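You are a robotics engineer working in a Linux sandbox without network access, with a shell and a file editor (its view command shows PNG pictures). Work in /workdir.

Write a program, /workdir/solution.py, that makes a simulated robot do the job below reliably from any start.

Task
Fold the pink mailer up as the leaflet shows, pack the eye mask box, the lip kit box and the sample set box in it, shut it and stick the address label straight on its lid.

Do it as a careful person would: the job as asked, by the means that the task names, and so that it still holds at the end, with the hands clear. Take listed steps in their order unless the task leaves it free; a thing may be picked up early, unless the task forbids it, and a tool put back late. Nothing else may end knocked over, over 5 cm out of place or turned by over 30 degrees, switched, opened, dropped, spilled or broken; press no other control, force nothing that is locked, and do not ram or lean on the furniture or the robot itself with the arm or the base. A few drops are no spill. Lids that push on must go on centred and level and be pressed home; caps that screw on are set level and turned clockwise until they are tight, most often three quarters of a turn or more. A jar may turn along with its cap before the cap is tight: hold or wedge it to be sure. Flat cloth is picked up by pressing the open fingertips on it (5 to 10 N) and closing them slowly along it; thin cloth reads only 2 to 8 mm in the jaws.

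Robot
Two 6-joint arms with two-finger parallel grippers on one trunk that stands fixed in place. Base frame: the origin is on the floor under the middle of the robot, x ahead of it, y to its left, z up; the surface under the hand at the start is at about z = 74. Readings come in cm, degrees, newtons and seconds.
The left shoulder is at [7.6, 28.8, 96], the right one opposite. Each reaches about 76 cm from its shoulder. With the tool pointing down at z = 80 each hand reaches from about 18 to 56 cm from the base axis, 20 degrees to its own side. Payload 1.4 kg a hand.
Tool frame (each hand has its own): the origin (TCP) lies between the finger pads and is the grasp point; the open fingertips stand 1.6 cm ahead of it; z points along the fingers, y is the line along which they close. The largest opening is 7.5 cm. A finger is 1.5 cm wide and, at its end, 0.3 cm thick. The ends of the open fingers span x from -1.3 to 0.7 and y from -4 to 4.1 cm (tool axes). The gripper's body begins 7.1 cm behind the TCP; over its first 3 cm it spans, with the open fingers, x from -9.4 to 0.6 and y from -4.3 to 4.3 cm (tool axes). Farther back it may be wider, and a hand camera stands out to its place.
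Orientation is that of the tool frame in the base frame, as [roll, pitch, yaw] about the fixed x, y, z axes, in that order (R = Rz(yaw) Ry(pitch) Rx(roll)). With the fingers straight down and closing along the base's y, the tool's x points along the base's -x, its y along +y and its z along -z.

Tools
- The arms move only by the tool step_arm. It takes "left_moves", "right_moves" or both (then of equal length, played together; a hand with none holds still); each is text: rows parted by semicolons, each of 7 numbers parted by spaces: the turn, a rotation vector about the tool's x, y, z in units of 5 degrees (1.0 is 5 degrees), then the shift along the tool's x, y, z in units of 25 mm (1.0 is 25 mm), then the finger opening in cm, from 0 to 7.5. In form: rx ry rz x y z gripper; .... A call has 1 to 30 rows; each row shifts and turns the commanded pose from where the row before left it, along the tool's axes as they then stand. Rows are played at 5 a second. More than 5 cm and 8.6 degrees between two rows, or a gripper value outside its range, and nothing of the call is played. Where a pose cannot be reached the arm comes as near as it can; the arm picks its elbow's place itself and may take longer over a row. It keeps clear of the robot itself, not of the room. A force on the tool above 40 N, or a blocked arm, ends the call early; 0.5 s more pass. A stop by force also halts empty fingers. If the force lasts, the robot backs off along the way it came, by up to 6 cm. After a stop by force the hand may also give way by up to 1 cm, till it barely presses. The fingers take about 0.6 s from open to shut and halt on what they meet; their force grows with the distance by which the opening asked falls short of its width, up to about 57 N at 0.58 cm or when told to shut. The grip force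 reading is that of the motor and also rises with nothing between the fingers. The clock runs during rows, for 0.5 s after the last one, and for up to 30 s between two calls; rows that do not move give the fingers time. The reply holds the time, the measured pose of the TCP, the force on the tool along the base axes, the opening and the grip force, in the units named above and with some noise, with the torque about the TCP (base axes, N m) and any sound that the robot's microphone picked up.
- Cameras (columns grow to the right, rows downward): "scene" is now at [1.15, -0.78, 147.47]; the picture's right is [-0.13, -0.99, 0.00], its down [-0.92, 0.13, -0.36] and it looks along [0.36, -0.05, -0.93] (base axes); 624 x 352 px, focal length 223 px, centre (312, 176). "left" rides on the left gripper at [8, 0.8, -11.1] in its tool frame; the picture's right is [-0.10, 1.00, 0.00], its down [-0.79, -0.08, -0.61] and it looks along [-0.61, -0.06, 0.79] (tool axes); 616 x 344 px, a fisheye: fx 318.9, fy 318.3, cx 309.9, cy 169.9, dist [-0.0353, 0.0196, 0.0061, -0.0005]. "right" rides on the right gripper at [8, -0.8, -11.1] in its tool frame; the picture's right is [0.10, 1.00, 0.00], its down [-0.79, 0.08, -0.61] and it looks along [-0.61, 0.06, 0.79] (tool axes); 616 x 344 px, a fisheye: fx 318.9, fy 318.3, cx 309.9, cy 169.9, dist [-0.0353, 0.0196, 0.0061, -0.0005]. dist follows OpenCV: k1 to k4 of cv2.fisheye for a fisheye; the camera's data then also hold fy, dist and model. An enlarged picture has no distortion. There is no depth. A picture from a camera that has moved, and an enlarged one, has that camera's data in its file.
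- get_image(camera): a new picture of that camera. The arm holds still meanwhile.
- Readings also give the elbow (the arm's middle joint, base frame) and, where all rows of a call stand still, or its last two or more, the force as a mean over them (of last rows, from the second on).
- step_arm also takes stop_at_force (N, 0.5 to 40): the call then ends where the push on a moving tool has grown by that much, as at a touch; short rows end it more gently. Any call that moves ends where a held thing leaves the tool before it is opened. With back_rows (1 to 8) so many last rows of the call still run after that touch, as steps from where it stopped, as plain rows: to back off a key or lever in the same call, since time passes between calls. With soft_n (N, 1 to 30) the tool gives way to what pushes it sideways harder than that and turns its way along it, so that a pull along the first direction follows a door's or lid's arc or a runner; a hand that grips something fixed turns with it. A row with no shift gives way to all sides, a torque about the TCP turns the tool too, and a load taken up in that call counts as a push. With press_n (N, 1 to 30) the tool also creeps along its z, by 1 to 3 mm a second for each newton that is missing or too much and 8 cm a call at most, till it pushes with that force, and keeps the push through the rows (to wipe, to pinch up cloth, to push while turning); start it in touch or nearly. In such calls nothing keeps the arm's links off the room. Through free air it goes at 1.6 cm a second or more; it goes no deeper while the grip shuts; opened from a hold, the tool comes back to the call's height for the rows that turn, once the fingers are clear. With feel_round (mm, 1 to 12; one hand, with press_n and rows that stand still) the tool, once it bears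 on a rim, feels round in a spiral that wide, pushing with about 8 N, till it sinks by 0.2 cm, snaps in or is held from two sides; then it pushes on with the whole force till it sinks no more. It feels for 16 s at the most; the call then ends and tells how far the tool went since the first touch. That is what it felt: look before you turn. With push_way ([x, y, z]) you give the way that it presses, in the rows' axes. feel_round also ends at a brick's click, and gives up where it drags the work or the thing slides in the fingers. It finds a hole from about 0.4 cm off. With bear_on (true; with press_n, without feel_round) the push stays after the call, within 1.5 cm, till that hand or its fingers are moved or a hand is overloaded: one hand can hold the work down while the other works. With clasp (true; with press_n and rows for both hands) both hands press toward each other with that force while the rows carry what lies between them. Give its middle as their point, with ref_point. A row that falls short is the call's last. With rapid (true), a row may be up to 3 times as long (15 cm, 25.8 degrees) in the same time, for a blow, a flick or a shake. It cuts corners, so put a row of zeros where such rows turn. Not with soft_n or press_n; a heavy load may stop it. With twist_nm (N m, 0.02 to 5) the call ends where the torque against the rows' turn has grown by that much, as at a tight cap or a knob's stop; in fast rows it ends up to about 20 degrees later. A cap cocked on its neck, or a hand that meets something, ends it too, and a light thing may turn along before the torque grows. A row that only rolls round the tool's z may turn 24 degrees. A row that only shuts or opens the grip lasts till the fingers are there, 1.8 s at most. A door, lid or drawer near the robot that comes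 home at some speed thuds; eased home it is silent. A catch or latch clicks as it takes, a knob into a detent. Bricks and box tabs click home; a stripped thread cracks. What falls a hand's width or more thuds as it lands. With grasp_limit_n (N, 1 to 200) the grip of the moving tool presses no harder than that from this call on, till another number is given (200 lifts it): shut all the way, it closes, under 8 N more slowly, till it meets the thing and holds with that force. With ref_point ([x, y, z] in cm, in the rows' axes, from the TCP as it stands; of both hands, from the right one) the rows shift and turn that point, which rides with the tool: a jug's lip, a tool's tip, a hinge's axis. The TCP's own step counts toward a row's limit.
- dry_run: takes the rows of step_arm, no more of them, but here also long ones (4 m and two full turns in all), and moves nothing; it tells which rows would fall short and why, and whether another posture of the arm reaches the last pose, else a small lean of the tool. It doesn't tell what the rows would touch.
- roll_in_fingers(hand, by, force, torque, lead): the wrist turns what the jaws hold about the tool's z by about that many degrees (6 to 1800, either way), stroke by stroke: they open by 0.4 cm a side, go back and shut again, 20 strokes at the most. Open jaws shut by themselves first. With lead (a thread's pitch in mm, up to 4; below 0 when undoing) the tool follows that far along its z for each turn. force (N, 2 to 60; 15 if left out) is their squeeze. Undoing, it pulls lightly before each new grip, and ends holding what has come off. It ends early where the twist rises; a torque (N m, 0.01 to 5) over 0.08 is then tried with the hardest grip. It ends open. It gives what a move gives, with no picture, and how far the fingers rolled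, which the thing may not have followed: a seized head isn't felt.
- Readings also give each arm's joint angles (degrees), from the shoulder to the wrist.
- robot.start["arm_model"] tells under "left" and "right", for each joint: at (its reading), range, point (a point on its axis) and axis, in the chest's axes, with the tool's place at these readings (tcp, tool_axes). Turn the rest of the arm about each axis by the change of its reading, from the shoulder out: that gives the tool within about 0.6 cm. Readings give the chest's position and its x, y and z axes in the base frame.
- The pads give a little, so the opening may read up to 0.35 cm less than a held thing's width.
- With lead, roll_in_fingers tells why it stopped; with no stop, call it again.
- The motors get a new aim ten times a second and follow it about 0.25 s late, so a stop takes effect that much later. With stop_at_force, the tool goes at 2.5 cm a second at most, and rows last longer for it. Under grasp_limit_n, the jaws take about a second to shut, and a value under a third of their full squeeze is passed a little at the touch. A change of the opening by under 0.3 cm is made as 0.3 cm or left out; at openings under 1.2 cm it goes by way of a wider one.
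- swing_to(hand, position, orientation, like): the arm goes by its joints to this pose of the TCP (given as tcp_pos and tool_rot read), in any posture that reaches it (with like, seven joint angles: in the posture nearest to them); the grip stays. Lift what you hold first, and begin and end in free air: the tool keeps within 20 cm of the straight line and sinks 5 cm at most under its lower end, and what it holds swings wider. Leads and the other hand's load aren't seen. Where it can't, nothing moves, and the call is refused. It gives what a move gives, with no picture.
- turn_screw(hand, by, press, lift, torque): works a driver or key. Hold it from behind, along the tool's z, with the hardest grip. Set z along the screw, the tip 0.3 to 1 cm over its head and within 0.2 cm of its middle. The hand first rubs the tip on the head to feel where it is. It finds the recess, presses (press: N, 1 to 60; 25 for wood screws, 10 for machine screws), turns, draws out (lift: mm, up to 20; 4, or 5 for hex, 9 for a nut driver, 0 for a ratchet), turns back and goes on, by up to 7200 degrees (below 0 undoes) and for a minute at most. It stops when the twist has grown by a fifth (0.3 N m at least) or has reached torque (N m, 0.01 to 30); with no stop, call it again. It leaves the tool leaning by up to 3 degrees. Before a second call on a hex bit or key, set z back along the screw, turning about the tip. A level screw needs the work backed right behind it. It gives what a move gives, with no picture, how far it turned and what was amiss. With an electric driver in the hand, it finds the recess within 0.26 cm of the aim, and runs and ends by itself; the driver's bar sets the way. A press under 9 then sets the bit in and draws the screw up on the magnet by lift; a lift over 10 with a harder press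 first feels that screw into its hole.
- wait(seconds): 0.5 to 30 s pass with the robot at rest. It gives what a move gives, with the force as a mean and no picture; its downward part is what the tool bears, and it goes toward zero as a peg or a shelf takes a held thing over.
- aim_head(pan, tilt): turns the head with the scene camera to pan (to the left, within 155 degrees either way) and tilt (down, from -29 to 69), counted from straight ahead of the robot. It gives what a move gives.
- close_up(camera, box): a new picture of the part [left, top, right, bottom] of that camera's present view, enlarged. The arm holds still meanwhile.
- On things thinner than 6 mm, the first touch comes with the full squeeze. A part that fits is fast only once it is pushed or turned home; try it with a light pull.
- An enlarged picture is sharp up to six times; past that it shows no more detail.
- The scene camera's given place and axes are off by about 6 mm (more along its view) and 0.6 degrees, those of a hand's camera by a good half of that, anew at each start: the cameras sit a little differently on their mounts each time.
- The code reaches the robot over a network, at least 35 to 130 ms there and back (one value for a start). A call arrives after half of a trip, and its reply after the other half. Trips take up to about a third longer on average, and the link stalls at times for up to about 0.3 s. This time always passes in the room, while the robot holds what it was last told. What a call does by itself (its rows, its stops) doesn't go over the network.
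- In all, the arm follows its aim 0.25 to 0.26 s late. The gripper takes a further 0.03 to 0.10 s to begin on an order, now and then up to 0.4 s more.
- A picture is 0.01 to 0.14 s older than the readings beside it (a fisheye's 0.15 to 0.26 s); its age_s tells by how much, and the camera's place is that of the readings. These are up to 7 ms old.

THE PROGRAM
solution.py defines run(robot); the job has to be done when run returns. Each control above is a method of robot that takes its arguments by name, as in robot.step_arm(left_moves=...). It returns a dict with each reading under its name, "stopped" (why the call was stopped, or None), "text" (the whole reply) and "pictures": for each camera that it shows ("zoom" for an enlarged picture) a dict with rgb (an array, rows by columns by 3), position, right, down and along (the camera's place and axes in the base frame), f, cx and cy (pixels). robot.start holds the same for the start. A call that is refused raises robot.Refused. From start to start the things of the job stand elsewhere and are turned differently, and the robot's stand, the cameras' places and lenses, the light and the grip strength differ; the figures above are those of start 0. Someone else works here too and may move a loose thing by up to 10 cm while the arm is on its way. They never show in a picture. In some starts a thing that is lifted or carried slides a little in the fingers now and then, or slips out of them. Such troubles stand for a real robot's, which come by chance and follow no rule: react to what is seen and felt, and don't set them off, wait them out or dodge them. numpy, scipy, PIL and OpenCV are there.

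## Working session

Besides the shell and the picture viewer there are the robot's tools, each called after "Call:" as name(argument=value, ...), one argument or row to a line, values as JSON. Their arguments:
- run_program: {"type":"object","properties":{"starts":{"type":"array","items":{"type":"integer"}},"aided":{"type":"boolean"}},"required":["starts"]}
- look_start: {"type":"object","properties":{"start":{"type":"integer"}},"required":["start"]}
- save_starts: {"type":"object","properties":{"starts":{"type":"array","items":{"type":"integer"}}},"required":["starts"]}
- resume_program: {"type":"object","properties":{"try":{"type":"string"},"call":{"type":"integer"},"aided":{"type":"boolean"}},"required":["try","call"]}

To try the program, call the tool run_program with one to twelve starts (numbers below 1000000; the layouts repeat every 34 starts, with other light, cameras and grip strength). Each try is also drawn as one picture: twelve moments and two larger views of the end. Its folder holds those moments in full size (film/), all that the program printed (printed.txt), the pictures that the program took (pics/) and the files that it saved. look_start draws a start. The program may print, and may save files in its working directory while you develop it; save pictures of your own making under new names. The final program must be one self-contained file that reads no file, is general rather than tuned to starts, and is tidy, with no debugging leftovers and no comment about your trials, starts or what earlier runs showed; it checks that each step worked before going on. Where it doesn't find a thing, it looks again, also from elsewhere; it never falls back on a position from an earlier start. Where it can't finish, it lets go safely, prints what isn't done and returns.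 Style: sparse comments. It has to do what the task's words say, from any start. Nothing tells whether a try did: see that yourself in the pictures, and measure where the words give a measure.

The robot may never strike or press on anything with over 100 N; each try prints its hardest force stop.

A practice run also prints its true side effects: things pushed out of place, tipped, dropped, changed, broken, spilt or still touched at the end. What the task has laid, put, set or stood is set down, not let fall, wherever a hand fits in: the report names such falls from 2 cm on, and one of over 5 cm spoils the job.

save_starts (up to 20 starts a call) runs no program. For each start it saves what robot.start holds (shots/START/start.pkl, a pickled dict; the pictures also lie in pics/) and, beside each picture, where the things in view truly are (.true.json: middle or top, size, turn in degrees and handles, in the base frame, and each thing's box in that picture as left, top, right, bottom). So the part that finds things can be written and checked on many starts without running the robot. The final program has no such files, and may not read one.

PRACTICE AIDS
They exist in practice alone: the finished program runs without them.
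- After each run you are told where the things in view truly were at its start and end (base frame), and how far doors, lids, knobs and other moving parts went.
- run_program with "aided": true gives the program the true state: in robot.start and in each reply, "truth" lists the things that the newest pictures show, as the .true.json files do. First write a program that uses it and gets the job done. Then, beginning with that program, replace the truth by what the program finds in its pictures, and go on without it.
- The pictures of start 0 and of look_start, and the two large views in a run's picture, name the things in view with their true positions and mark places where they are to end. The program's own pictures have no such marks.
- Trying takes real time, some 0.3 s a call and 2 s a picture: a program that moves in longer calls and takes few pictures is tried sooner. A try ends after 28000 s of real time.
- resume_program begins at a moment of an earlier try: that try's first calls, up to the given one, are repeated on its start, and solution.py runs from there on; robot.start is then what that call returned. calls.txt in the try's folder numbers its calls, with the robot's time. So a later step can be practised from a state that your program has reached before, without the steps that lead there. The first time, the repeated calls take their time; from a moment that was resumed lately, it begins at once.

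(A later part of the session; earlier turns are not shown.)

```bash
cd /workdir && cat src/a_geo.py src/b_arm.py src/c_view.py
```

```text
"""Fold the pink mailer, pack the three boxes, shut it and stick on the label."""
import re
from collections import namedtuple
from contextlib import suppress
from itertools import product

import cv2
import numpy as np
from scipy.optimize import minimize
from scipy.spatial.transform import Rotation

TABLE = 74.0
HANDS = ("left", "right")
X, Y, Z = np.eye(3)
TIP = 1.6 * Z
PINCHED, DOUBLE = 0.1, 0.42
STIFF_ELBOW = 154
DOWN = np.diag([-1.0, 1.0, -1.0])


class Failed(Exception):
    """A step of the job could not be done."""


def V(*a):
    return np.array(a, float)


def unit(v):
    return np.asarray(v, float) / np.linalg.norm(v)


def cs(a):
    return np.cos(np.radians(a)), np.sin(np.radians(a))


def wrap(a, period=360.0):
    return (a + period / 2) % period - period / 2


def turn(v):
    return cv2.Rodrigues(np.radians(np.asarray(v, float)))[0]


def rotvec(R):
    return np.degrees(Rotation.from_matrix(R).as_rotvec())


def rx(a):
    return turn(a * X)


def ry(a):
    return turn(a * Y)


def rz(a):
    return turn(a * Z)


def ori(heading, tilt=0.0, roll=0.0):
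    """Fingers tilted from straight down towards the heading, then rolled."""
    return rz(heading) @ ry(-tilt) @ DOWN @ rz(roll)


def bearing(v):
    return float(np.degrees(np.arctan2(v[1], v[0])))


def square_outline(count):
    """Rows of a point and its outward normal, that many on each side of the square from -1 to 1."""
    sides = V(*[(t, k, 0, k) for k in (-1, 1) for t in np.linspace(-0.9, 0.9, count)])
    return np.vstack([sides, sides[:, [1, 0, 3, 2]]])


class Pose(namedtuple("Pose", "p R grip push free", defaults=(None, np.zeros(3), False))):
    """A pose of a hand. push: the force (N) of the fingertips; free: reached by the joints, not in a line."""

    def moved(self, shift):
        return self._replace(p=self.p + shift, push=np.zeros(3))

    def back(self, distance):
        return self.moved(-distance * self.R[:, 2])

    def opened(self, grip):
        return self._replace(grip=grip)

    def pushing(self, push):
        return self._replace(push=push)

    def freely(self):
        return self._replace(free=True)

    def carried(self, before, after):
        """The pose that rides along with a thing (anything with an R and a centre) from one place to the next."""
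        Q = after.R @ before.R.T
        return self._replace(p=after.centre + Q @ (self.p - before.centre), R=Q @ self.R)


Block = namedtuple("Block", "centre R half")


def distance(blocks, points):
    """How far each point lies outside the nearest of the blocks."""
    centres, Rs, halves = (np.array(part) for part in zip(*blocks))
    beyond = np.abs((points - centres[:, None]) @ Rs) - halves[:, None]
    return (np.linalg.norm(np.maximum(beyond, 0), axis=-1) + np.minimum(beyond.max(-1), 0)).min(0)


TRUNK = Block(np.zeros(3), np.eye(3), V(15.5, 42.5, 85.3))


def at(point, R, grip=None, finger=0, push=np.zeros(3)):
    """Pose with a fingertip (finger = +-1) or the middle of both tips at the point."""
    offset = TIP + (finger * grip / 2 * Y if finger else 0)
    return Pose(np.asarray(point, float) - R @ offset, R, grip, push)


def looking_at(point, R, reach):
    """Pose in which a hand's camera shows the point from that far, above the open fingers."""
    return Pose(point - R @ (V(8, 0, -11.1) + reach * unit(V(-0.42, 0, 0.9))), R, 7.5)


def tool(along, closing):
    """Orientation with the fingers pointing along one direction and the tool's y nearest to the other."""
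    z = unit(along)
    x = unit(np.cross(closing, z))
    return np.c_[x, np.cross(z, x), z]


class Arm:
    """Kinematics of one arm, with the errors between its readings and its true pose."""
    USED = [0, 1, 3, 4, 5, 6]
    # joint zeros, mount of the arm, mount of the camera (degrees, cm)
    SPREAD = V(1.2, 1.2, 1.2, 1.8, 1.3, 2.2, .3, .3, .3, .6, .6, .05, .3, .3, .3, .25, .25, .25)
    SAG = V(0, 0.09, 0.15, 0.25, 0.45, 0)
    FRICTION = V(0.3, 0.7, 0.45, 0.45, 0.45, 0.35)
    STIFFNESS = V(1.4, 1.4, 1.4, 0.175, 0.175, 0.175)
    HAND = V(*[(x, y, -8.6, 1.5) for x in (-7.9, -4.4, -0.9) for y in (-3, 0, 3)], (-4.4, 0, -13, 3.3),
             (-4.4, 0, -17, 3.3), (-3, 0, -5, 2.5), (1.5, 0, -13.5, 1), (5, 0, -12.7, 1), (8.5, 0, -12, 1.9))
    FINGER = V((0, 0.2, 1.1, 0.5), (-0.7, 0.4, -0.8, 1.1), (-1.6, 0.6, -3, 1.7))
    # The spheres round the hand that the robot keeps off its own body, y in openings; the last one is the camera.
    GUARD = np.vstack([np.linspace(a, b, 6) for a, b in (
        ((-3.8, 0, -18.4, 4.3), (-6.7, 0, -8.6, 5.4)), ((-6.7, 0, -8.6, 5.4), (-2.3, 0, -8.2, 5.2)),
        ((-2, -0.5, -6, 4.2), (0, -0.5, 0.9, 1.5)), ((-2, 0.5, -6, 4.2), (0, 0.5, 0.9, 1.5)),
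        ((0, 0, -14, 2.5), (8.6, 0, -12.5, 2.5)))])

    def __init__(self, name, start):
        model, chest = start["arm_model"][name], V(*start["chest position"])
        self.name = name
        self.side = 1 if name == "left" else -1
        self.zero = np.array(model["at"])[self.USED]
        self.limits = np.array(model["range"])[self.USED]
        self.points = np.array(model["point"])[self.USED] + chest
        self.axes = np.array([unit(model["axis"][i]) for i in self.USED])
        self.tcp = model["tcp"] + chest
        u, _, vt = np.linalg.svd(np.array(model["tool_axes"]).T)
        self.tool = u @ vt
        self.error = np.zeros(len(self.SPREAD))
        self.q = self.zero.copy()
        self.read(start)
        self.sync(self.read_p, self.read_R)
        self.grip = float(np.clip(self.opening, 0, 7.5))
        self.adrift = False
        self.other = None
        self.rest = at(V(24, 42 * self.side, 100), ori(20 * self.side), 7.5).freely()

    def forward(self, q):
        R, t, points, axes = np.eye(3), np.zeros(3), [], []
        for axis, point, angle in zip(self.axes, self.points, q - self.zero):
            points.append(R @ point + t)
            axes.append(R @ axis)
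            Q = turn(axis * angle)
            t = t + R @ (point - Q @ point)
            R = R @ Q
        return R @ self.tcp + t, R @ self.tool, np.array(points), np.array(axes)

    def inverse(self, p, R, q=None, margin=0.0):
        """Joint angles for a pose and how far they miss it."""
        if q is None:
            heading = self.axes[0, 2] * bearing(p - 24 * R[:, 2] - self.points[0])
            q = V(heading, 35, 110, 20, 90, 0)
        for _ in range(40):
            p1, R1, points, axes = self.forward(q)
            miss = np.r_[p - p1, 20 * cv2.Rodrigues(R @ R1.T)[0].ravel()]
            if np.linalg.norm(miss) < 0.005:
                break
            J = np.r_[np.cross(axes, p1 - points).T, 20 * axes.T]
            step = np.degrees(np.linalg.solve(J.T @ J + 0.3 * np.eye(6), J.T @ miss))
            step *= min(1, 20 / np.abs(step).max())
            q = np.clip(q + step, self.limits[:, 0] + margin, self.limits[:, 1] - margin)
            q[2] = max(q[2], 22)
        return q, float(np.linalg.norm(miss))

    def sag(self, q):
        p, R, points, axes = self.forward(q)
        masses = ((points[1:3].mean(0), 2, 0.9), (points[2:4].mean(0), 3, 1.2),
                  (points[4], 4, 0.4), (p - 11 * R[:, 2], 6, 0.9))
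        torque = np.zeros(6)
        for centre, joints, kg in masses:
            torque[:joints] -= 0.098 * kg * np.cross(axes, centre - points)[:joints, 2]
        return self.SAG * (torque - V(0, 7, 0, 0, 0, 0))

    def true_pose(self, q, error=None):
        e = self.error if error is None else error
        p, R = self.forward(q + e[:6] + self.sag(q))[:2]
        Q = turn(e[9:12])
        return self.points[0] + e[6:9] + Q @ (p - self.points[0]), Q @ R

    def joints_for(self, pose, near=None):
        """Joint readings at which the hand truly has this pose, and by how much it falls short."""
        e, Q = self.error, turn(self.error[9:12])
        p = self.points[0] + Q.T @ (pose.p - self.points[0] - e[6:9])
        q, miss = self.inverse(p, Q.T @ pose.R, None if near is None else near + e[:6], -5.0)
        q = q - e[:6] - self.sag(q)
        return q, miss + np.maximum(0, np.maximum(self.limits[:, 0] + 1.5 - q, q - self.limits[:, 1] + 1.5)).sum()

    def links(self, q):
        """Spheres (centres, radii) along the forearm, the wrist, the hand, its fingers and its camera."""
        p, R, points, _ = self.forward(q)
        hand = p + V((-3.8, 0, -18.4), (-4.4, 0, -9), (-3, 0, -5), TIP, (0, 0, -14), (8.5, 0, -12)) @ R.T
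        ends = ((points[2], 6.0, points[3], 6.0), (points[3], 4.7, points[4], 4.7), (hand[0], 4.3, hand[1], 5.3),
                (hand[2], 3.0, hand[3], 0.0), (hand[4], 1.5, hand[5], 1.5))
        spheres = np.vstack([np.linspace(np.r_[a, r], np.r_[b, s], 7) for a, r, b, s in ends])
        return spheres[:, :3], spheres[:, 3]

    def hull(self, q, grip=None):
        """Spheres (centres, radii) that fill the arm from its elbow on; with the fingers if their opening is given."""
        p, R = self.true_pose(q)
        points, hand = self.forward(q)[2], self.HAND
        if grip is not None:
            hand = np.vstack([hand, *[(self.FINGER + (0, grip / 2, 0, 0)) * (1, k, 1, 1) for k in (-1, 1)]])
        arm = np.vstack([np.linspace(points[2], points[3], 6), np.linspace(points[3], points[4], 3)])
        return np.vstack([arm, p + hand[:, :3] @ R.T]), np.r_[np.full(len(arm), 4.0), hand[:, 3]]

    def outline(self):
        """Spheres (centre, radius) that cover the whole arm as it stands."""
        points = self.forward(self.q)[2]
        upper = np.linspace(np.r_[points[1], 5.5], np.r_[points[2], 7.5], 7)
        return np.vstack([upper, np.c_[self.links(self.q)]])

    def clearance(self, q, blocks, grip=None):
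        centres, radii = self.hull(q, grip)
        return (distance(blocks, centres) - radii).min() if blocks else np.inf

    def gap(self, q, other_q):
        (a, r), (b, s) = self.links(q), self.other.links(other_q)
        return (np.linalg.norm(a[:, None] - b, axis=2) - r[:, None] - s).min()

    def room(self, q, grip):
        """How far the arm stays from the trunk, its own upper arm, the table and the ends of its joints' ranges."""
        p, R, points, _ = self.forward(q)
        centres, radii = self.links(q)
        guard = p + (self.GUARD[:, :3] * (1, grip, 1)) @ R.T
        trunk = distance([TRUNK], np.vstack([centres[:14], guard])) - np.r_[radii[:14] + 1, self.GUARD[:, 3]]
        upper = np.linalg.norm(np.linspace(points[1], points[2], 12) - guard[-1], axis=1) - 7.5
        table = (centres[:, 2] - radii - TABLE)[np.r_[0:21, 28:35]]
        # The force reading runs wild where the elbow is all but shut.
        joints = min(*(q - self.limits[:, 0]), *(self.limits[:, 1] - q), self.limits[2, 1] - 9 - q[2])
        return min(trunk.min(), upper.min(), table.min(), joints / 3)

    def rate(self, poses, blocks=(), other_q=None, floor=0.0):
        """The least room along the poses; below zero where they are out of reach. It stops at the floor."""
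        q, worst = None, np.inf
        for pose in poses:
            q, miss = self.joints_for(pose, q)
            worst = min(worst, self.room(q, pose.grip or 0), self.clearance(q, blocks)) if miss < 0.1 else -miss
            if other_q is not None:
                worst = min(worst, self.gap(q, other_q))
            if worst < floor:
                break
        return worst

    def read(self, reply):
        self.read_p = V(*reply[self.name + "_tcp_pos"])
        self.read_R = Rotation.from_euler("xyz", reply[self.name + "_tool_rot"], degrees=True).as_matrix()
        joints = np.array(reply[self.name + "_joint angles"])[self.USED]
        self.q = self.inverse(self.read_p, self.read_R, joints, -5.0)[0]
        self.opening, self.squeeze = reply[self.name + "_opening"], reply[self.name + "_gripper_force"]
        self.force = V(*reply[self.name + "_contact_force"])

    def sync(self, p, R):
        self.sent = (p, R)
        self.aim = self.inverse(p, R, self.q, -5.0)[0]
        self.lead, self.push = np.zeros(6), np.zeros(3)

    @property
    def pose(self):
        return Pose(*self.true_pose(self.q), self.opening)

    @property
    def goal(self):
        return Pose(*self.true_pose(self.aim), self.grip, self.push)

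    def tip(self, finger=0):
        p, R, opening = self.pose[:3]
        return p + R @ (TIP + finger * opening / 2 * Y)

    def counts(self, way, speed, spin):
        """How many steps each leg of the way takes."""
        legs = zip([self.goal, *way], way)
        return [int(np.ceil(max(np.linalg.norm(b.p - a.p) / speed, np.linalg.norm(rotvec(a.R.T @ b.R)) / spin,
                                np.linalg.norm(b.push - a.push) / 3.5, 0.5) - 0.02)) for a, b in legs]

    def plan(self, way, counts, blocks):
        """Evenly spaced steps along the way: joint readings, opening and push."""
        last, q, out = self.goal, self.aim, []
        for pose, count in zip(way, counts):
            pose = pose._replace(grip=last.grip) if pose.grip is None else pose
            if pose.free:
                out += self.travel(q, last.grip, pose, blocks)
                last, q = pose, out[-1][0]
                continue
            swing = rotvec(last.R.T @ pose.R)
            for k in np.arange(1, count + 1) / count:
                q, miss = self.joints_for(Pose(last.p + k * (pose.p - last.p), last.R @ turn(k * swing)), q)
                if miss > 3.0:
                    raise Failed(f"the {self.name} hand cannot reach {np.round(pose.p)}")
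                out.append((np.clip(q, self.limits[:, 0] + 1.5, self.limits[:, 1] - 1.5),
                            last.grip + k * (pose.grip - last.grip), last.push + k * (pose.push - last.push)))
            last = pose
        return out

    def sweep(self, stops):
        """Joint angles, a row apart, straight from stop to stop."""
        out = []
        for q, end in zip(stops, stops[1:]):
            hands = [self.forward(q + k * (end - q))[:2] for k in np.linspace(0, 1, 9)]
            fastest = max(max(np.linalg.norm(b[0] - a[0]) / 3.6, np.linalg.norm(rotvec(a[1].T @ b[1])) / 6.5)
                          for a, b in zip(hands, hands[1:]))
            out += list(np.linspace(q, end, int(8 * fastest) + 2)[1:])
        return out

    def travel(self, q, grip, pose, blocks):
        """Steps that take the joints from q to the pose, higher up where something is in the way."""
        low, high = self.limits[:, 0] + 1.5, self.limits[:, 1] - 1.5
        end, miss = self.joints_for(pose)
        if miss > 3.0:
            raise Failed(f"the {self.name} hand cannot reach {np.round(pose.p)}")
        end, wide = np.clip(end, low, high), max(grip, pose.grip)

        def spare(joints):
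            return min(self.clearance(joints, blocks, wide), self.gap(joints, self.other.aim),
                       self.room(joints, wide) + 1.5)

        def raised(joints, height, back):
            p, R = self.forward(joints)[:2]
            return self.inverse(p + height * Z - back * R[:, 2], R, joints, 4.0)[0]

        def routes():
            yield []
            for height, back in ((6, 0), (3, 6), (13, 0), (12, 8), (22, 0)):
                up, down = raised(q, height, back), raised(end, height, back)
                yield from ([down], [up], [up, down], [up, self.joints_for(self.rest)[0], down])

        enough, best = min(2.5, spare(q) - 0.2, spare(end) - 0.2), (-np.inf, None)
        for vias in routes():
            path = self.sweep([q, *vias, end])
            best = max(best, (min(map(spare, path)), path), key=lambda option: option[0])
            if best[0] >= enough:
                break
        grips = np.linspace(grip, pose.grip, len(best[1]) + 1)[1:]
        return [(joints, opening, np.zeros(3)) for joints, opening in zip(best[1], grips)]

    def rows(self, steps):
        """Rows for step_arm; each joint is led by its friction and by the push that it has to give."""
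        out = []
        for q, grip, push in steps:
            p, R, points, axes = self.forward(q)
            torque = np.cross(axes, p + R @ TIP - points) / 100 @ np.c_[push, self.push]
            give, before = (torque / self.STIFFNESS[:, None]).T
            self.lead = np.clip(self.lead + 4 * (q - self.aim) + give - before, -self.FRICTION, self.FRICTION)
            p, R = self.forward(np.clip(q + self.lead + give, self.limits[:, 0] + 0.5, self.limits[:, 1] - 0.5))[:2]
            p0, R0 = self.sent
            swing, shift = rotvec(R0.T @ R), R0.T @ (p - p0)
            part = 1 / max(1, np.linalg.norm(swing) / 8.5, np.linalg.norm(shift) / 4.9)
            p, R = p0 + part * R0 @ shift, R0 @ turn(part * swing)
            row = np.r_[part * swing / 5, part * shift / 2.5, np.clip(grip, 0, 7.5)]
            out.append(" ".join(f"{x:.4f}" for x in row))
            self.sent, self.aim, self.grip, self.push = (p, R), q, grip, push
        return "; ".join(out)


class Rig:
    """The robot, moved and read in true coordinates."""
    HEAD_SPREAD = V(.45, .45, .7, .45, .45, .45)

    def __init__(self, robot):
        self.robot = robot
        self.left, self.right = (Arm(name, robot.start) for name in HANDS)
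        self.arms = {"left": self.left, "right": self.right}
        self.left.other, self.right.other = self.right, self.left
        self.obstacles = list
        self.head_error = np.zeros(6)
        self.scene = robot.start["pictures"]["scene"]
        self.reply = robot.start
        self.clicks = 0

    def call(self, name, **args):
        self.reply = getattr(self.robot, name)(**args)
        for arm in self.arms.values():
            if arm.name + "_tcp_pos" in self.reply:
                arm.read(self.reply)
        return self.reply

    def move(self, ways, speed=3.0, spin=6.5, together=False, **options):
        """Play the ways {arm: [poses]}; speed in cm and spin in degrees a row. together: pose for pose in step."""
        for arm, way in ways.items():
            if arm.adrift and way[0].free:
                self.resync(arm)
        counts = {arm: arm.counts(way, speed, spin) for arm, way in ways.items()}
        if together:
            counts = dict.fromkeys(ways, np.max(list(counts.values()), 0))
        plans = {arm: arm.plan(way, counts[arm], self.obstacles()) for arm, way in ways.items()}
        count, done = max(map(len, plans.values())), 0
        plans = {arm: steps + steps[-1:] * (count - len(steps)) for arm, steps in plans.items()}
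        while done < count:
            idle = {arm: [(arm.aim, arm.grip, arm.push)] * 2 for arm in self.arms.values() if arm not in plans}
            reply = self.play({arm: steps[done:done + 30] for arm, steps in plans.items()}, **options)
            short = re.search(r"out of reach[^:]*: row (\d+)", reply["text"])
            if not reply["stopped"]:
                for arm in plans if short else ():
                    self.resync(arm)
                if max(map(float, re.findall(r"short by ([\d.]+) cm", reply["text"])), default=0) > 2.5:
                    return False
                done += int(short[1]) if short else 30
                continue
            if idle:
                self.play(idle)
            slip = re.search(r"row (\d+)[^:]*: the held thing left", reply["text"])
            if not slip:
                return False
            done += max(int(slip[1]) - 1, 1)
        return True

    def play(self, plans, **options):
        moves = {arm.name + "_moves": arm.rows(steps) for arm, steps in plans.items()}
        reply = self.call("step_arm", **moves, **options)
        self.clicks += reply["text"].count("click")
        # A stop sets the commands of both hands to their readings.
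        for arm in self.arms.values() if reply["stopped"] else ():
            arm.sync(arm.read_p, arm.read_R)
            arm.adrift = True
        return reply

    def go(self, arm, *way, **options):
        return self.move({arm: way}, **options)

    def grip(self, arm, opening, limit=200):
        """Work the fingers alone and wait for them."""
        self.play({arm: [(arm.aim, opening, arm.push)] * 2}, grasp_limit_n=limit)
        return arm.opening

    def settle(self, arm, pose):
        """Go to a pose in free air and take out what the joints' friction leaves of the way."""
        self.go(arm, pose)
        for _ in range(2):
            miss = pose.p + pose.R @ TIP - arm.tip()
            if np.linalg.norm(miss) > 0.15:
                self.go(arm, arm.goal.moved(0.6 * miss))

    def resync(self, arm):
        """Command the present pose outright, since rows only add to a command that is no longer known exactly."""
        p, R = arm.forward(arm.q)[:2]
        arm.sync(p, R)
        try:
            self.call("swing_to", hand=arm.name, position=p.tolist(), like=np.insert(arm.q, 2, 0).tolist(),
                      orientation=Rotation.from_matrix(R).as_euler("xyz", degrees=True).tolist())
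            arm.adrift = False
        except self.robot.Refused:
            arm.adrift = True

    def hand_view(self, arm):
        return View(self.call("get_image", camera=arm.name)["pictures"][arm.name], self, arm)

    def scene_view(self, centre=None, half=None):
        """The whole scene, or an enlargement that spans half (cm) to each side of the centre."""
        if centre is None:
            self.scene = self.call("get_image", camera="scene")["pictures"]["scene"]
            return View(self.scene, self)
        whole = View(self.scene, self)
        reach = self.scene["f"] * half / ((centre - whole.eye) @ whole.axes[2]) * whole.size / whole.size[0]
        middle = np.clip(whole.px(centre), reach, whole.size - reach)
        box = np.r_[middle - reach, middle + reach].astype(int).tolist()
        return View(self.call("close_up", camera="scene", box=box)["pictures"]["zoom"], self)


class View:
    """A picture with its camera's corrected pose."""

    def __init__(self, pic, rig, arm=None):
        self.pic, self.rig, self.arm = pic, rig, arm
        self.rgb = cv2.GaussianBlur(pic["rgb"].astype(np.float32), (0, 0), 0.8) + 6
        self.light = np.log(self.rgb[..., 1])
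        self.red = np.log(self.rgb[..., 0]) - self.light
        self.blue = np.log(self.rgb[..., 2]) - self.light
        self.size = V(*self.rgb.shape[1::-1])
        self.given = V(*pic["position"]), np.array([pic["right"], pic["down"], pic["along"]], float)
        self.arms = np.vstack([other.outline() for other in rig.arms.values() if other is not arm])
        if arm:
            self.q, self.opening = arm.q, arm.opening
            self.mount = (self.given[0] - arm.read_p) @ arm.read_R, self.given[1] @ arm.read_R
        self.place()

    def pose(self, error):
        if not self.arm:
            eye, axes = self.given
            return eye + error[:3] @ axes, turn(error[3:]).T @ axes
        p, R = self.arm.true_pose(self.q, error)
        return p + R @ (self.mount[0] + error[12:15]), self.mount[1] @ turn(error[15:]).T @ R.T

    def place(self, error=None, slip=np.zeros(6)):
        """Set the camera's pose from the calibration and a small slip of this one picture."""
        if error is None:
            error = self.arm.error if self.arm else self.rig.head_error
        eye, axes = self.pose(error)
        self.eye, self.axes = eye + slip[:3], axes @ turn(slip[3:]).T

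    def pose_jacobian(self, error):
        eye, axes = self.pose(error)
        moved = [self.pose(error + 0.1 * e) for e in np.eye(len(error))]
        return np.array([np.r_[p - eye, rotvec(a.T @ axes)] for p, a in moved]).T / 0.1

    def px(self, points):
        d, pic = (np.asarray(points, float) - self.eye) @ self.axes.T, self.pic
        if pic.get("model") == "fisheye":
            r = np.hypot(d[..., 0], d[..., 1]) + 1e-9
            t = np.arctan2(r, d[..., 2])
            scale = t * np.polyval(np.r_[pic["dist"][::-1], 1], t * t) / r
        else:
            scale = 1 / np.maximum(d[..., 2], 1e-3)
        return d[..., :2] * scale[..., None] * (pic["f"], pic.get("fy", pic["f"])) + (pic["cx"] - 0.5, pic["cy"] - 0.5)

    def rays(self, px):
        pic = self.pic
        d = (np.asarray(px, float) + 0.5 - (pic["cx"], pic["cy"])) / (pic["f"], pic.get("fy", pic["f"]))
        depth = np.ones(d.shape[:-1])
        if pic.get("model") == "fisheye":
            r = t = np.linalg.norm(d, axis=-1) + 1e-9
            for _ in range(6):
                t = r / np.polyval(np.r_[pic["dist"][::-1], 1], t * t)
            depth = r / np.tan(t)
        return np.concatenate([d, depth[..., None]], -1) @ self.axes

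    def on_level(self, px, z):
        rays = self.rays(px)
        return self.eye + rays * ((z - self.eye[2]) / np.minimum(rays[..., 2:], -1e-6))

    def sees(self, points, border=3):
        px = self.px(points)
        ahead = (points - self.eye) @ self.axes[2] > 2
        return ahead & (px > border).all(-1) & (px < self.size - 1 - border).all(-1)

    def hidden(self, points):
        """Which of the points lie behind an arm."""
        sight, out = points - self.eye, np.zeros(points.shape[:-1], bool)
        length = np.linalg.norm(sight, axis=-1)
        for sphere in self.arms:
            centre = sphere[:3] - self.eye
            along = np.clip(sight @ centre / length, 0, length)
            out |= centre @ centre - along * (2 * sight @ centre / length - along) < sphere[3] ** 2
        return out

    def sample(self, image, px):
        px = px.astype(np.float32)
        return cv2.remap(image, px[..., 0], px[..., 1], cv2.INTER_LINEAR, borderMode=cv2.BORDER_REPLICATE)

    def gradient(self, points, normal):
        """How the picture's coordinate along each normal grows as the point moves."""
        return np.stack([((self.px(points + 0.01 * e) - self.px(points - 0.01 * e)) * normal).sum(-1) / 0.02
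                         for e in np.eye(3)], -1)
```

```bash
cd /workdir && cat src/d_model.py src/e_fit.py src/e_hlabel.py
```

```text
# The blank in flat coordinates: u along the floor, v towards the lid, z up from the table.
CARD = 0.3
WALL = 6.3


def _panels():
    ear = [(8.98, 6.25), (14.1, 6.25), (14.42, 6.6), (14.42, 10.4), (12.0, 11.72), (8.98, 11.98)]
    wing = [(8.18, 12.4), (9.3, 12.7), (10.4, 13.35), (11.5, 14.35), (12.5, 15.7), (13.5, 17.3),
            (13.5, 21.25), (8.18, 23.0)]
    tuck = [(7.72, 23.64), (7.72, 27.3), (7.55, 28.1), (7.1, 28.75), (6.5, 29.17), (5.7, 29.32)]

    def flip(outline, a, b=1):
        return [(a * u, b * v) for u, v in outline]

    def both(outline):
        return outline + flip(outline, -1)[::-1]

    # name: parent, point on the crease, its axis, outline
    out = {"floor": (None, (0, 0), (1, 0), both([(9.33, -5.9), (9.33, 5.9)])),
           "front": ("floor", (0, -5.9), (-1, 0),
                     both([(9.0, -5.9), (9.0, -12.12), (1.05, -12.12), (0.85, -11.5), (0.35, -11.1)])),
           "back": ("floor", (0, 5.9), (1, 0), both([(9.0, 5.9), (9.0, 12.19)])),
           "lid": ("back", (0, 12.19), (1, 0), both([(8.18, 12.19), (8.18, 23.64)])),
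           "tuck": ("lid", (0, 23.64), (1, 0), both(tuck))}
    for side, k in (("R", 1), ("L", -1)):
        for name, parent, u, outline in (
                ("outer", "floor", 9.33, [(9.33, -6.0), (15.63, -6.0), (15.63, 6.0), (9.33, 6.0)]),
                ("top", "outer" + side, 15.63, [(15.63, -5.6), (16.31, -5.6), (16.31, 5.6), (15.63, 5.6)]),
                ("inner", "top" + side, 16.31, [(16.31, -5.6), (22.42, -5.3), (22.42, 5.3), (16.31, 5.6)]),
                ("earF", "front", 8.98, flip(ear, 1, -1)), ("earB", "back", 8.98, ear), ("wing", "lid", 8.18, wing)):
            out[name + side] = (parent, (u * k, 0), (0, -k), flip(outline, k))
    return out


PANELS = _panels()
NAMES = list(PANELS)
CORNERS = np.cumsum([0] + [len(panel[3]) for panel in PANELS.values()])


def _carries():
    """carries[i, j]: the crease of panel i moves panel j."""
    out = np.eye(len(NAMES), dtype=bool)
    for j, name in enumerate(NAMES[1:], 1):
        out[:, j] |= out[:, NAMES.index(PANELS[name][0])]
    return out


def _layout():
    ids = np.full((1000, 1000), -1, np.int8)
    for i, name in enumerate(NAMES):
        mask = np.zeros(ids.shape, np.uint8)
        cv2.fillPoly(mask, [np.round((np.array(PANELS[name][3]) + (25, 15)) * 320).astype(np.int32)], 1, shift=4)
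        ids[mask > 0] = i
    return ids


CARRIES = _carries()
LAYOUT = _layout()


def panel_at(uv):
    cell = np.clip(np.round((uv + (25, 15)) * 20), 0, 999).astype(int)
    return LAYOUT[cell[..., 1], cell[..., 0]]


def _edge_samples(step=0.6):
    """Rows of: panel, u, v, outward direction, the panel across the crease or -1."""
    rows = []
    for i, name in enumerate(NAMES):
        outline = np.array(PANELS[name][3])
        for a, b in zip(outline, np.roll(outline, -1, 0)):
            count = max(1, int(np.linalg.norm(b - a) / step))
            normal = unit([(b - a)[1], (a - b)[0]])
            for t in (np.arange(count) + 0.5) / count:
                p = a + (b - a) * t
                out = normal if panel_at(p - 0.15 * normal) == i else -normal
                other = int(panel_at(p + 0.12 * out))
                joined = other >= 0 and (PANELS[NAMES[other]][0] == name or PANELS[name][0] == NAMES[other])
                rows.append((i, *p, *out, other if joined else -1))
    return np.array(rows)


EDGES = _edge_samples()


class Mailer:
    """Pose of the mailer's floor and the angles of its creases."""

    def __init__(self, R, t, angles=None):
        self.R, self.t = R, np.array(t, float)
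        self.angles = {**dict.fromkeys(NAMES[1:], 0.0), **(angles or {})}
        frames = {"floor": (self.R, self.t)}
        self.pivots, self.axes = np.zeros((2, len(NAMES), 3))
        for i, name in enumerate(NAMES[1:], 1):
            parent, point, axis, _ = PANELS[name]
            pivot, Q = V(*point, CARD / 2), turn(V(*axis, 0) * self.angles[name])
            R, t = frames[parent]
            frames[name] = R @ Q, t + R @ (pivot - Q @ pivot)
            self.pivots[i], self.axes[i] = R @ pivot + t, R @ V(*axis, 0)
        self.Rs, self.ts = (np.array(part) for part in zip(*frames.values()))

    @classmethod
    def lying(cls, x, y, yaw, angles=None):
        return cls(rz(yaw), V(x, y, TABLE), angles)

    def __call__(self, u, v, z=0.0):
        return self.t + self.R @ V(u, v, z)

    def __getitem__(self, crease):
        return self.angles[crease]

    def local(self, points):
        return (np.asarray(points) - self.t) @ self.R

    @property
    def yaw(self):
        return bearing(self.R[:, 0])

    @property
    def centre(self):
        """The middle of the back wall's crease, about which the blank balances."""
        return self(0, 5.9)

    def frame(self, panel):
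        return self.Rs[NAMES.index(panel)]

    def bent(self, **angles):
        return Mailer(self.R, self.t, {**self.angles, **angles})

    def placed(self, centre, R):
        return Mailer(R, centre - 5.9 * R[:, 1], self.angles)

    def towards(self, other, share):
        """That share of the way to the other's pose and angles."""
        moved = self.placed(self.centre + share * (other.centre - self.centre),
                            turn(share * rotvec(other.R @ self.R.T)) @ self.R)
        return moved.bent(**{name: a + share * (other[name] - a) for name, a in self.angles.items()})

    def rim(self):
        k = EDGES[::3, 0].astype(int)
        return np.einsum("nij,nj->ni", self.Rs[k, :, :2], EDGES[::3, 1:3]) + self.ts[k]

    def outlines(self):
        """The corners of all panels, panel after panel."""
        return np.vstack([np.array(PANELS[name][3]) @ R.T[:2] + t + CARD / 2 * R[:, 2]
                          for name, R, t in zip(NAMES, self.Rs, self.ts)])

    def on(self, panel, u, v, z=CARD / 2):
        i = NAMES.index(panel)
        return self.Rs[i] @ V(u, v, z) + self.ts[i]

    def blocks(self, *panels):
        out = []
        for name in panels or NAMES:
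            outline = np.array(PANELS[name][3])
            low, high = outline.min(0), outline.max(0)
            out.append(Block(self.on(name, *(low + high) / 2), self.frame(name), V(*(high - low) / 2, CARD / 2)))
        return out

    def first_hit(self, eye, points, skip=None):
        """Along the rays from the eye through the points: the nearest panel and its range (1 at the point)."""
        start = np.einsum("kji,kj->ki", self.Rs, eye - self.ts)
        way = (points - eye) @ self.Rs
        reach = (CARD / 2 - start[:, None, 2]) / np.where(np.abs(way[..., 2]) < 1e-6, 1e-6, way[..., 2])
        hit = panel_at(start[:, None, :2] + reach[..., None] * way[..., :2]) == np.arange(len(NAMES))[:, None]
        if skip is not None:
            hit[skip, np.arange(len(points))] = False
        reach = np.where(hit & (reach > 0), reach, np.inf)
        best = reach.min(0)
        return np.where(np.isfinite(best), reach.argmin(0), -1), best


Matches = namedtuple("Matches", "panel points normal offset scale plain tried")


def edge_matches(view, m, reach):
    """The model's visible edges and how far from them (px) the picture shows them, within reach (cm)."""
    k = EDGES[:, 0].astype(int)
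    Rs, ts = m.Rs[k], m.ts[k]
    facing = np.sign(((view.eye - ts) * Rs[:, :, 2]).sum(1))
    points = np.einsum("nij,nj->ni", Rs, np.c_[EDGES[:, 1:3], CARD / 2 * (1 + facing)]) + ts
    outward = np.einsum("nij,nj->ni", Rs[:, :, :2], EDGES[:, 3:5])
    sight = points - view.eye
    dist = np.linalg.norm(sight, axis=1)
    across = np.cross(sight, np.cross(outward, Rs[:, :, 2]))
    across *= (np.sign((across * outward).sum(1)) / (np.linalg.norm(across, axis=1) + 1e-9))[:, None]
    ok = view.sees(points) & (np.abs((Rs[:, :, 2] * sight).sum(1)) > 0.12 * dist)
    ok &= m.first_hit(view.eye, points - 0.15 * outward, k)[1] > 1 - 0.25 / dist
    ok &= np.maximum(*[m.first_hit(view.eye, points + s * across, k)[0] for s in (0.35, 0.7)]) < 0
    if not ok.any():
        return None
    k, points, across, dist = k[ok], points[ok], across[ok], dist[ok]
    px = view.px(points)
    along = view.px(points + 0.1 * np.cross(outward, Rs[:, :, 2])[ok]) - px
    normal = along[:, ::-1] * (1, -1) / (np.linalg.norm(along, axis=1)[:, None] + 1e-9)
    normal *= np.sign((normal * (view.px(points + 0.1 * across) - px)).sum(1))[:, None]
    scale = view.pic["f"] / dist
    span = np.clip(reach * scale, 2.5, 45)[:, None]
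    steps = np.arange(-int(span.max()) - 6, int(span.max()) + 7)
    line = px[:, None] + steps[None, :, None] * normal[:, None]
    red, light = view.sample(view.red, line), view.sample(view.light, line)
    inside = (line > 0).all(2) & (line < view.size - 1).all(2)
    s = steps[4:-4]
    slope = red[:, 3:-5] - red[:, 5:-3]
    good = (red[:, :-8] - red[:, 8:] > 0.14) & (np.abs(light[:, :-8] - light[:, 8:]) < 0.45)
    good &= (np.abs(s) <= span) & inside[:, :-8] & inside[:, 8:]
    score = np.where(good, slope * np.exp(-0.5 * (s / span) ** 2), 0)
    row, j = np.arange(len(k)), np.clip(score.argmax(1), 1, len(s) - 2)
    a, b, c = slope[row, j - 1], slope[row, j], slope[row, j + 1]
    found = (score[row, j] > 0.03) & (b >= a) & (b >= c)
    offset = s[j] + np.clip(0.5 * (a - c) / np.minimum(a - 2 * b + c, -1e-6), -0.5, 0.5)
    plain = ~view.hidden(points)
    return Matches(k[found], points[found], normal[found], offset[found], scale[found], plain[found], plain.sum())


def fingertip(view, k):
    """Where a hand's camera shows the end of an open finger against the pink card, or None."""
    p, R = view.arm.true_pose(view.q)
    x, y = np.round(view.px(p + R @ V(0.6, k * 3.9, 1.62))).astype(int) - 28
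    patch = cv2.resize(view.rgb[y:y + 56, x:x + 56, 0], None, fx=4, fy=4, interpolation=cv2.INTER_CUBIC)
    finger, ground = np.percentile(patch[-24:], 15), np.median(patch[:40])
    if np.percentile(view.red[y:y + 20, x + 8:x + 48], 5) < 0.15:
        return None
    count, labels, stats, _ = cv2.connectedComponentsWithStats((patch < (finger + ground) / 2).astype(np.uint8))
    if count < 2 or ground < 1.7 * finger:
        return None
    rows, columns = np.nonzero(labels == 1 + stats[1:, cv2.CC_STAT_AREA].argmax())
    top = rows.min()
    end = columns[rows < top + 12]
    around = patch[max(0, top - 40):max(1, top - 12), max(0, end.min() - 24):end.max() + 24]
    if top < 30 or rows.max() < len(patch) - 1 or np.ptp(end) > 48 or around.min() < 0.8 * ground:
        return None
    return V(x, y) + (V(end.mean(), top) - 1.5) / 4


def calibrate_camera(arm, views):
    """Fit the hand camera's mount to the fingertips: the arm's errors and their information matrix."""
    info = np.diag(arm.SPREAD ** -2.0)
    seen = {k: [px for px in (fingertip(view, k) for view in views) if px is not None] for k in (-1, 1)}
    seen = {k: np.median(px, 0) for k, px in seen.items() if px}
    if not seen:
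        return arm.error, info

    def misses(error):
        views[0].place(error)
        p, R = arm.true_pose(views[0].q, error)
        return np.concatenate([views[0].px(p + R @ V(0.6, k * 3.9, 1.62)) - px for k, px in seen.items()])

    miss = misses(arm.error)
    J = np.stack([misses(arm.error + 0.1 * e) - miss for e in np.eye(len(info))], 1) / 0.1
    info = info + J.T @ J
    return arm.error - np.linalg.solve(info, J.T @ miss), info


Fit = namedtuple("Fit", "mailer share count spread")


def fit_mailer(views, start, shift=1.5, spin=4.0, free=None, priors=None, lift=0.0,
               reaches=(2.5, 1.8, 1.2, 0.8, 0.5, 0.35)):
    """Fit the mailer's pose and its free creases {name: spread} to the views.

    With priors {arm or None: (mean, information)}, the calibration of those cameras is fitted too.
    """
    free, priors = free or {}, priors or {}
    creases = [NAMES.index(name) for name in free]
    slips = [V(.1, .1, .1, .2, .2, .2) if view.arm else V(.03, .03, .03, .02, .02, .02) for view in views]
    spread = np.r_[shift, shift, 0.03 + lift, 0.1 + 4 * lift, 0.1 + 4 * lift, spin,
                   list(free.values()), np.concatenate(slips)]
    own, first, blocks = 6 + len(free), len(spread), {}
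    for key, (mean, _) in priors.items():
        blocks[key], first = slice(first, first + len(mean)), first + len(mean)
    info, x = np.zeros((first, first)), np.zeros(first)
    info[:len(spread), :len(spread)] = np.diag(spread ** -2.0)
    for key, block in blocks.items():
        info[block, block] = priors[key][1]
    camera = [view.pose_jacobian(priors[view.arm][0]) if view.arm in priors else None for view in views]

    def state():
        for i, view in enumerate(views):
            error = priors[view.arm][0] + x[blocks[view.arm]] if view.arm in priors else None
            view.place(error, x[own + 6 * i:own + 6 * i + 6])
        angles = {name: start[name] + change for name, change in zip(free, x[6:])}
        return Mailer(turn(x[3:6]) @ start.R, start.t + x[:3], {**start.angles, **angles})

    for reach in reaches:
        m, rows, found = state(), [], []
        for i, view in enumerate(views):
            e = edge_matches(view, m, reach)
            if not e or not len(e.panel):
                continue
            g = view.gradient(e.points, e.normal)
            J = np.zeros((len(g), len(x)))
            J[:, :6] = np.c_[g, np.radians(np.cross(e.points - m.t, g))]
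            for j, c in enumerate(creases):
                J[:, 6 + j] = np.radians(np.cross(e.points - m.pivots[c], g) @ m.axes[c]) * CARRIES[c, e.panel]
            J[:, own + 6 * i:own + 6 * i + 6] = moved = -np.c_[g, np.radians(np.cross(e.points - view.eye, g))]
            if camera[i] is not None:
                J[:, blocks[view.arm]] = moved @ camera[i]
            rows.append(J)
            found.append((e.offset, e.scale, e.plain, [e.tried]))
        if not rows:
            return Fit(start, 0.0, 0, dict(free))
        J = np.vstack(rows)
        offset, scale, plain, tried = map(np.concatenate, zip(*found))
        step = np.zeros(len(x))
        for _ in range(6):
            weight = 1 / (1 + ((offset - J @ step) / np.maximum(0.35 * reach * scale, 1.2)) ** 2) ** 2
            weight /= 1.5 ** 2 + (0.12 * scale) ** 2
            H = J.T @ (J * weight[:, None]) + info
            step = np.linalg.solve(H, J.T @ (weight * offset) - info @ x)
        x += step
    m = state()
    for key, block in blocks.items():
        if key:
            key.error = priors[key][0] + x[block]
        else:
            views[0].rig.head_error = priors[key][0] + x[block]
    close = np.abs(offset - J @ step) < np.maximum(1.5, 0.15 * scale)
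    return Fit(m, (close & plain).sum() / max(tried.sum(), 20), int(close.sum()),
               dict(zip(free, np.sqrt(np.diag(np.linalg.inv(H)))[6:])))


class Plan:
    """The view warped onto a level plane, as seen from straight above."""

    def __init__(self, view, z, x_range, y_range, step):
        xs, ys = np.arange(*x_range, step), np.arange(*y_range, step)
        self.origin, self.step = V(xs[0], ys[0]), step
        self.points = np.stack([*np.meshgrid(xs, ys), np.full((len(ys), len(xs)), z)], -1)
        self.seen = view.sees(self.points, 1)
        px = view.px(self.points)
        self.red, self.blue, self.light = (view.sample(image, px) for image in (view.red, view.blue, view.light))

    def xy(self, cell):
        return self.origin + self.step * np.asarray(cell, float)


def table_colour(view):
    plan = Plan(view, TABLE, (25, 60), (-45, 30), 1.0)
    grey = plan.seen & (np.abs(plan.red) < 0.2) & (np.abs(plan.blue) < 0.25) & (plan.light > 4.2)
    return [np.median(image[grey]) for image in (plan.red, plan.blue, plan.light)]


def pinkness(view):
    """1 where the picture shows pink card, -1 where it shows something else and 0 where it is too dark to tell."""
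    red, blue, light = table_colour(view)
    pink = (view.red - red > 0.2) & (view.red - red < 0.9) & (view.blue - blue > -0.08)
    return np.where(pink, 1, np.where(view.light > light - 0.5, -1, 0)).astype(np.float32)


def find_blank(view):
    """Coarse pose of the flat blank and the share of it that shows pink."""
    plan = Plan(view, TABLE + CARD, (-10, 100), (-65, 70), 0.5)
    evidence = view.sample(pinkness(view), view.px(plan.points)) * plan.seen
    grid = np.stack(np.meshgrid(*[np.arange(-31, 31.1, 0.5)] * 2), -1)
    best = (-np.inf,)
    for yaw in range(-180, 180, 3):
        shape = (panel_at(grid @ rz(yaw)[:2, :2]) >= 0).astype(np.float32)
        _, score, _, cell = cv2.minMaxLoc(cv2.matchTemplate(evidence, shape, cv2.TM_CCORR))
        best = max(best, (score / shape.sum(), *(plan.xy(cell) + 31), yaw))
    return Mailer.lying(*best[1:]), best[0]


class Silhouette:
    """Rates a mailer by the pink that it covers (cm2) and by the corrugated cut edges that it runs along (cm)."""

    def __init__(self, view, m):
        self.view, depth = view, np.linalg.norm(m.centre - view.eye)
        evidence = cv2.resize(pinkness(view), None, fx=0.5, fy=0.5, interpolation=cv2.INTER_AREA)
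        rays = view.rays(np.stack(np.meshgrid(*[np.arange(0, n, 8) + 4 for n in view.size]), -1))
        behind = cv2.resize(np.uint8(view.hidden(view.eye + 1.2 * depth * rays)), evidence.shape[::-1])
        self.evidence = np.where((behind > 0) & (evidence < 0), 0, evidence) * (2 * depth / view.pic["f"]) ** 2
        grey, kernel = np.log(view.pic["rgb"].mean(-1, dtype=np.float32) + 20), np.ones((5, 5), np.uint8)
        dashes = [cv2.dilate(cv2.morphologyEx(grey, op, kernel), kernel[:3, :3])
                  for op in (cv2.MORPH_TOPHAT, cv2.MORPH_BLACKHAT)]
        self.dashes = cv2.GaussianBlur(np.clip(np.minimum(*dashes) / 0.15 - 0.4, 0, 1), (0, 0), 1.2)

    def cover(self, outlines):
        mask = np.zeros(self.evidence.shape, np.uint8)
        for outline in np.split(np.round(4 * self.view.px(outlines)).astype(np.int32), CORNERS[1:-1]):
            cv2.fillPoly(mask, [outline], 1, shift=3)
        return self.evidence[mask > 0].sum()

    def cuts(self, m, crease):
        edges = EDGES[(EDGES[:, 5] < 0) & CARRIES[NAMES.index(crease), EDGES[:, 0].astype(int)]]
        k, eye = edges[:, 0].astype(int), self.view.eye
        points = np.einsum("nij,nj->ni", m.Rs[k], np.c_[edges[:, 1:3], np.full(len(k), CARD / 2)]) + m.ts[k]
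        facing = (np.einsum("nij,nj->ni", m.Rs[k, :, :2], edges[:, 3:5]) * (eye - points)).sum(1) > 15
        shown = facing & self.view.sees(points) & (m.first_hit(eye, points, k)[1] > 0.995)
        return 0.6 * self.view.sample(self.dashes, self.view.px(points)[None])[0] @ shown

    def best_angle(self, m, crease, spread):
        """The mailer with that crease at its likeliest angle."""
        def score(change):
            bent = m.bent(**{crease: m[crease] + change})
            return 0.3 * self.cover(bent.outlines()) + 2 * self.cuts(bent, crease) - 0.4 * (change / spread) ** 2

        return m.bent(**{crease: m[crease] + max(np.linspace(-3.5, 3.5, 29) * spread, key=score)})

    def best_place(self, m):
        """The mailer shifted and turned on the table till it covers the pink best."""
        corners, x = m.outlines() - m.centre, np.zeros(3)
        for step, count in ((3.5, 3), (1.6, 2), (0.7, 2)):
            x = max(x + step * np.mgrid[[slice(-count, count + 1)] * 3].reshape(3, -1).T * (1, 1, 3.5),
                    key=lambda x: self.cover(m.centre + V(*x[:2], 0) + corners @ rz(x[2]).T))
        return m.placed(m.centre + V(*x[:2], 0), rz(x[2]) @ m.R)


def fit_creases(views, m, shift, spin, free, lift):
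    """Fit the mailer, and again from where a scan in the first view puts its looser creases."""
    fit = fit_mailer(views, m, shift, spin, free, lift=lift)
    loose = [name for name in NAMES if free.get(name, 0) >= 4]
    if not loose:
        return fit
    silhouette, m = Silhouette(views[0], m), Mailer(fit.mailer.R, fit.mailer.t, m.angles)
    for name in loose:
        m = silhouette.best_angle(m, name, free[name])
    return fit_mailer(views, m, shift, spin, {name: min(spread, 3) for name, spread in free.items()},
                      lift=lift, reaches=(1.2, 0.8, 0.5, 0.35))


class Label(namedtuple("Label", "centre R")):
    """The address label; its own y runs from the end that overhangs the feeder to the other."""
    HALF = V(3.5, 4.75)
    HEIGHT, PINCH = 7.5, -3.55

    def __call__(self, x, y, z=0.0):
        return self.centre + self.R @ V(x, y, z)

    def raised(self, angle, y):
        """With its near end turned up about the line across it at y."""
        R = self.R @ rx(-angle)
        return Label(self(0, y) - R @ V(0, y, 0), R)

    def carried(self, before, after):
        return Label(*Pose(*self).carried(before, after)[:2])

    @property
    def blocks(self):
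        """The feeder and the label on it."""
        return [Block(self(0, 3.55, -self.HEIGHT / 2), self.R, V(6, 5.9, self.HEIGHT / 2)),
                Block(self.centre, self.R, V(*self.HALF, 0.1))]


def find_label(view):
    """Coarse pose of the evenly white label on its evenly dark feeder, and how well (up to 1) it matches."""
    plan = Plan(view, TABLE + Label.HEIGHT, (2, 72), (12, 78), 0.4)
    blank = cv2.morphologyEx(plan.light, cv2.MORPH_CLOSE, cv2.getStructuringElement(cv2.MORPH_ELLIPSE, (7, 7)))
    grid = np.stack(np.meshgrid(*[np.arange(-11.2, 11.3, 0.4)] * 2), -1)

    def mean(image, shape):
        return cv2.matchTemplate(image, np.float32(shape / shape.sum()), cv2.TM_CCORR)

    def shade(image, shape):
        level = mean(image, shape)
        return level, np.sqrt(np.abs(mean(image ** 2, shape) - level ** 2))

    best = (-np.inf,)
    for yaw in range(-180, 180, 5):
        own = grid @ rz(yaw)[:2, :2]
        beyond = (np.abs(own) - Label.HALF).max(-1)
        # The trunk may hide the label's near end.
        white, stains = shade(blank, (beyond < -0.3) & (own[..., 1] > -3))
        dark, glints = shade(plan.light, (beyond > 0.4) & (np.abs(own - (0, 3.55)).max(-1) < 5.6))
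        beside = mean(plan.light, (np.abs(np.abs(own[..., 0]) - 7.3) < 0.7) & (np.abs(own[..., 1] - 3.5) < 5))
        match = (np.minimum(white - dark, 1) - stains - glints) * mean(np.float32(plan.seen), beyond < 0)
        _, score, _, cell = cv2.minMaxLoc(match * np.clip(1 + beside - dark, 0.7, 1))
        best = max(best, (score, *(plan.xy(cell) + 11.2), yaw))
    return Label(V(*best[1:3], TABLE + Label.HEIGHT), rz(best[3])), best[0]


def trace_label(view, white, start, rise, droop):
    """Fit the label to its outline in an image of whiteness: the label and the share of the outline found."""
    own = square_outline(16)
    rim, outward = np.c_[own[:, :2] * Label.HALF, 0 * own[:, 0]], np.c_[own[:, 2:], 0 * own[:, 0]]
    label, x, info = start, np.zeros(5), np.diag(V(2, 2, rise, 8, droop) ** -2.0)
    for reach in (1.2, 0.9, 0.6, 0.3):
        steps = np.arange(-reach - 0.3, reach + 1.31, 0.05)
        points = label.centre + (rim[:, None] + steps[:, None] * outward[:, None]) @ label.R.T
        line = view.sample(white, view.px(points))
        # Closing wipes out the print.
        line = cv2.morphologyEx(line, cv2.MORPH_CLOSE, np.ones((1, 19), np.uint8))[:, :-20]
        inside, outside, slope = line[:, :-12], line[:, 12:], line[:, 4:-8] - line[:, 8:-4]
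        edge = (inside > np.percentile(line[:, :4], 70) - 0.3) & (inside - outside > 0.12)
        score = np.where(edge, slope, 0) * np.exp(-0.5 * (steps[6:-26] / reach) ** 2)
        found = (score.max(1) > 0.04) & view.sees(points[:, -21])
        if found.sum() < 8:
            return start, 0.0
        offset = steps[6 + score.argmax(1)][found]
        sight = rim + (label.centre - view.eye) @ label.R
        parallax = -(outward * sight).sum(1) / sight[:, 2]
        J = np.c_[outward[:, :2], parallax, np.radians(np.cross(rim, outward)[:, 2]),
                  np.radians(Label.PINCH - rim[:, 1]) * parallax][found]
        step = np.zeros(5)
        for _ in range(6):
            weight = 100 / (1 + ((offset - J @ step) / (0.4 * reach)) ** 2) ** 2
            step = np.linalg.solve(J.T @ (J * weight[:, None]) + info, J.T @ (weight * offset) - info @ x)
        x += step
        label = Label(start(*x[:3]), start.R @ rz(x[3])).raised(x[4], Label.PINCH)
    label_droop[0] = x  #D
    return label, (np.abs(offset - J @ step) < 0.2).mean() * found.mean()


def fit_label(view, start, rise=0.05, droop=0.1):
    """The best fit of the label from several places round the start."""
    white = np.log(view.rgb.min(-1)) - 1.5 * view.red
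    fits = [trace_label(view, white, Label(start(x, y), start.R), rise, droop)
            for x in (0, -1.2, 1.2) for y in (0, -1, 1)]
    return max(fits, key=lambda fit: fit[1] - 0.07 * apart(fit[0], start, 8))
```

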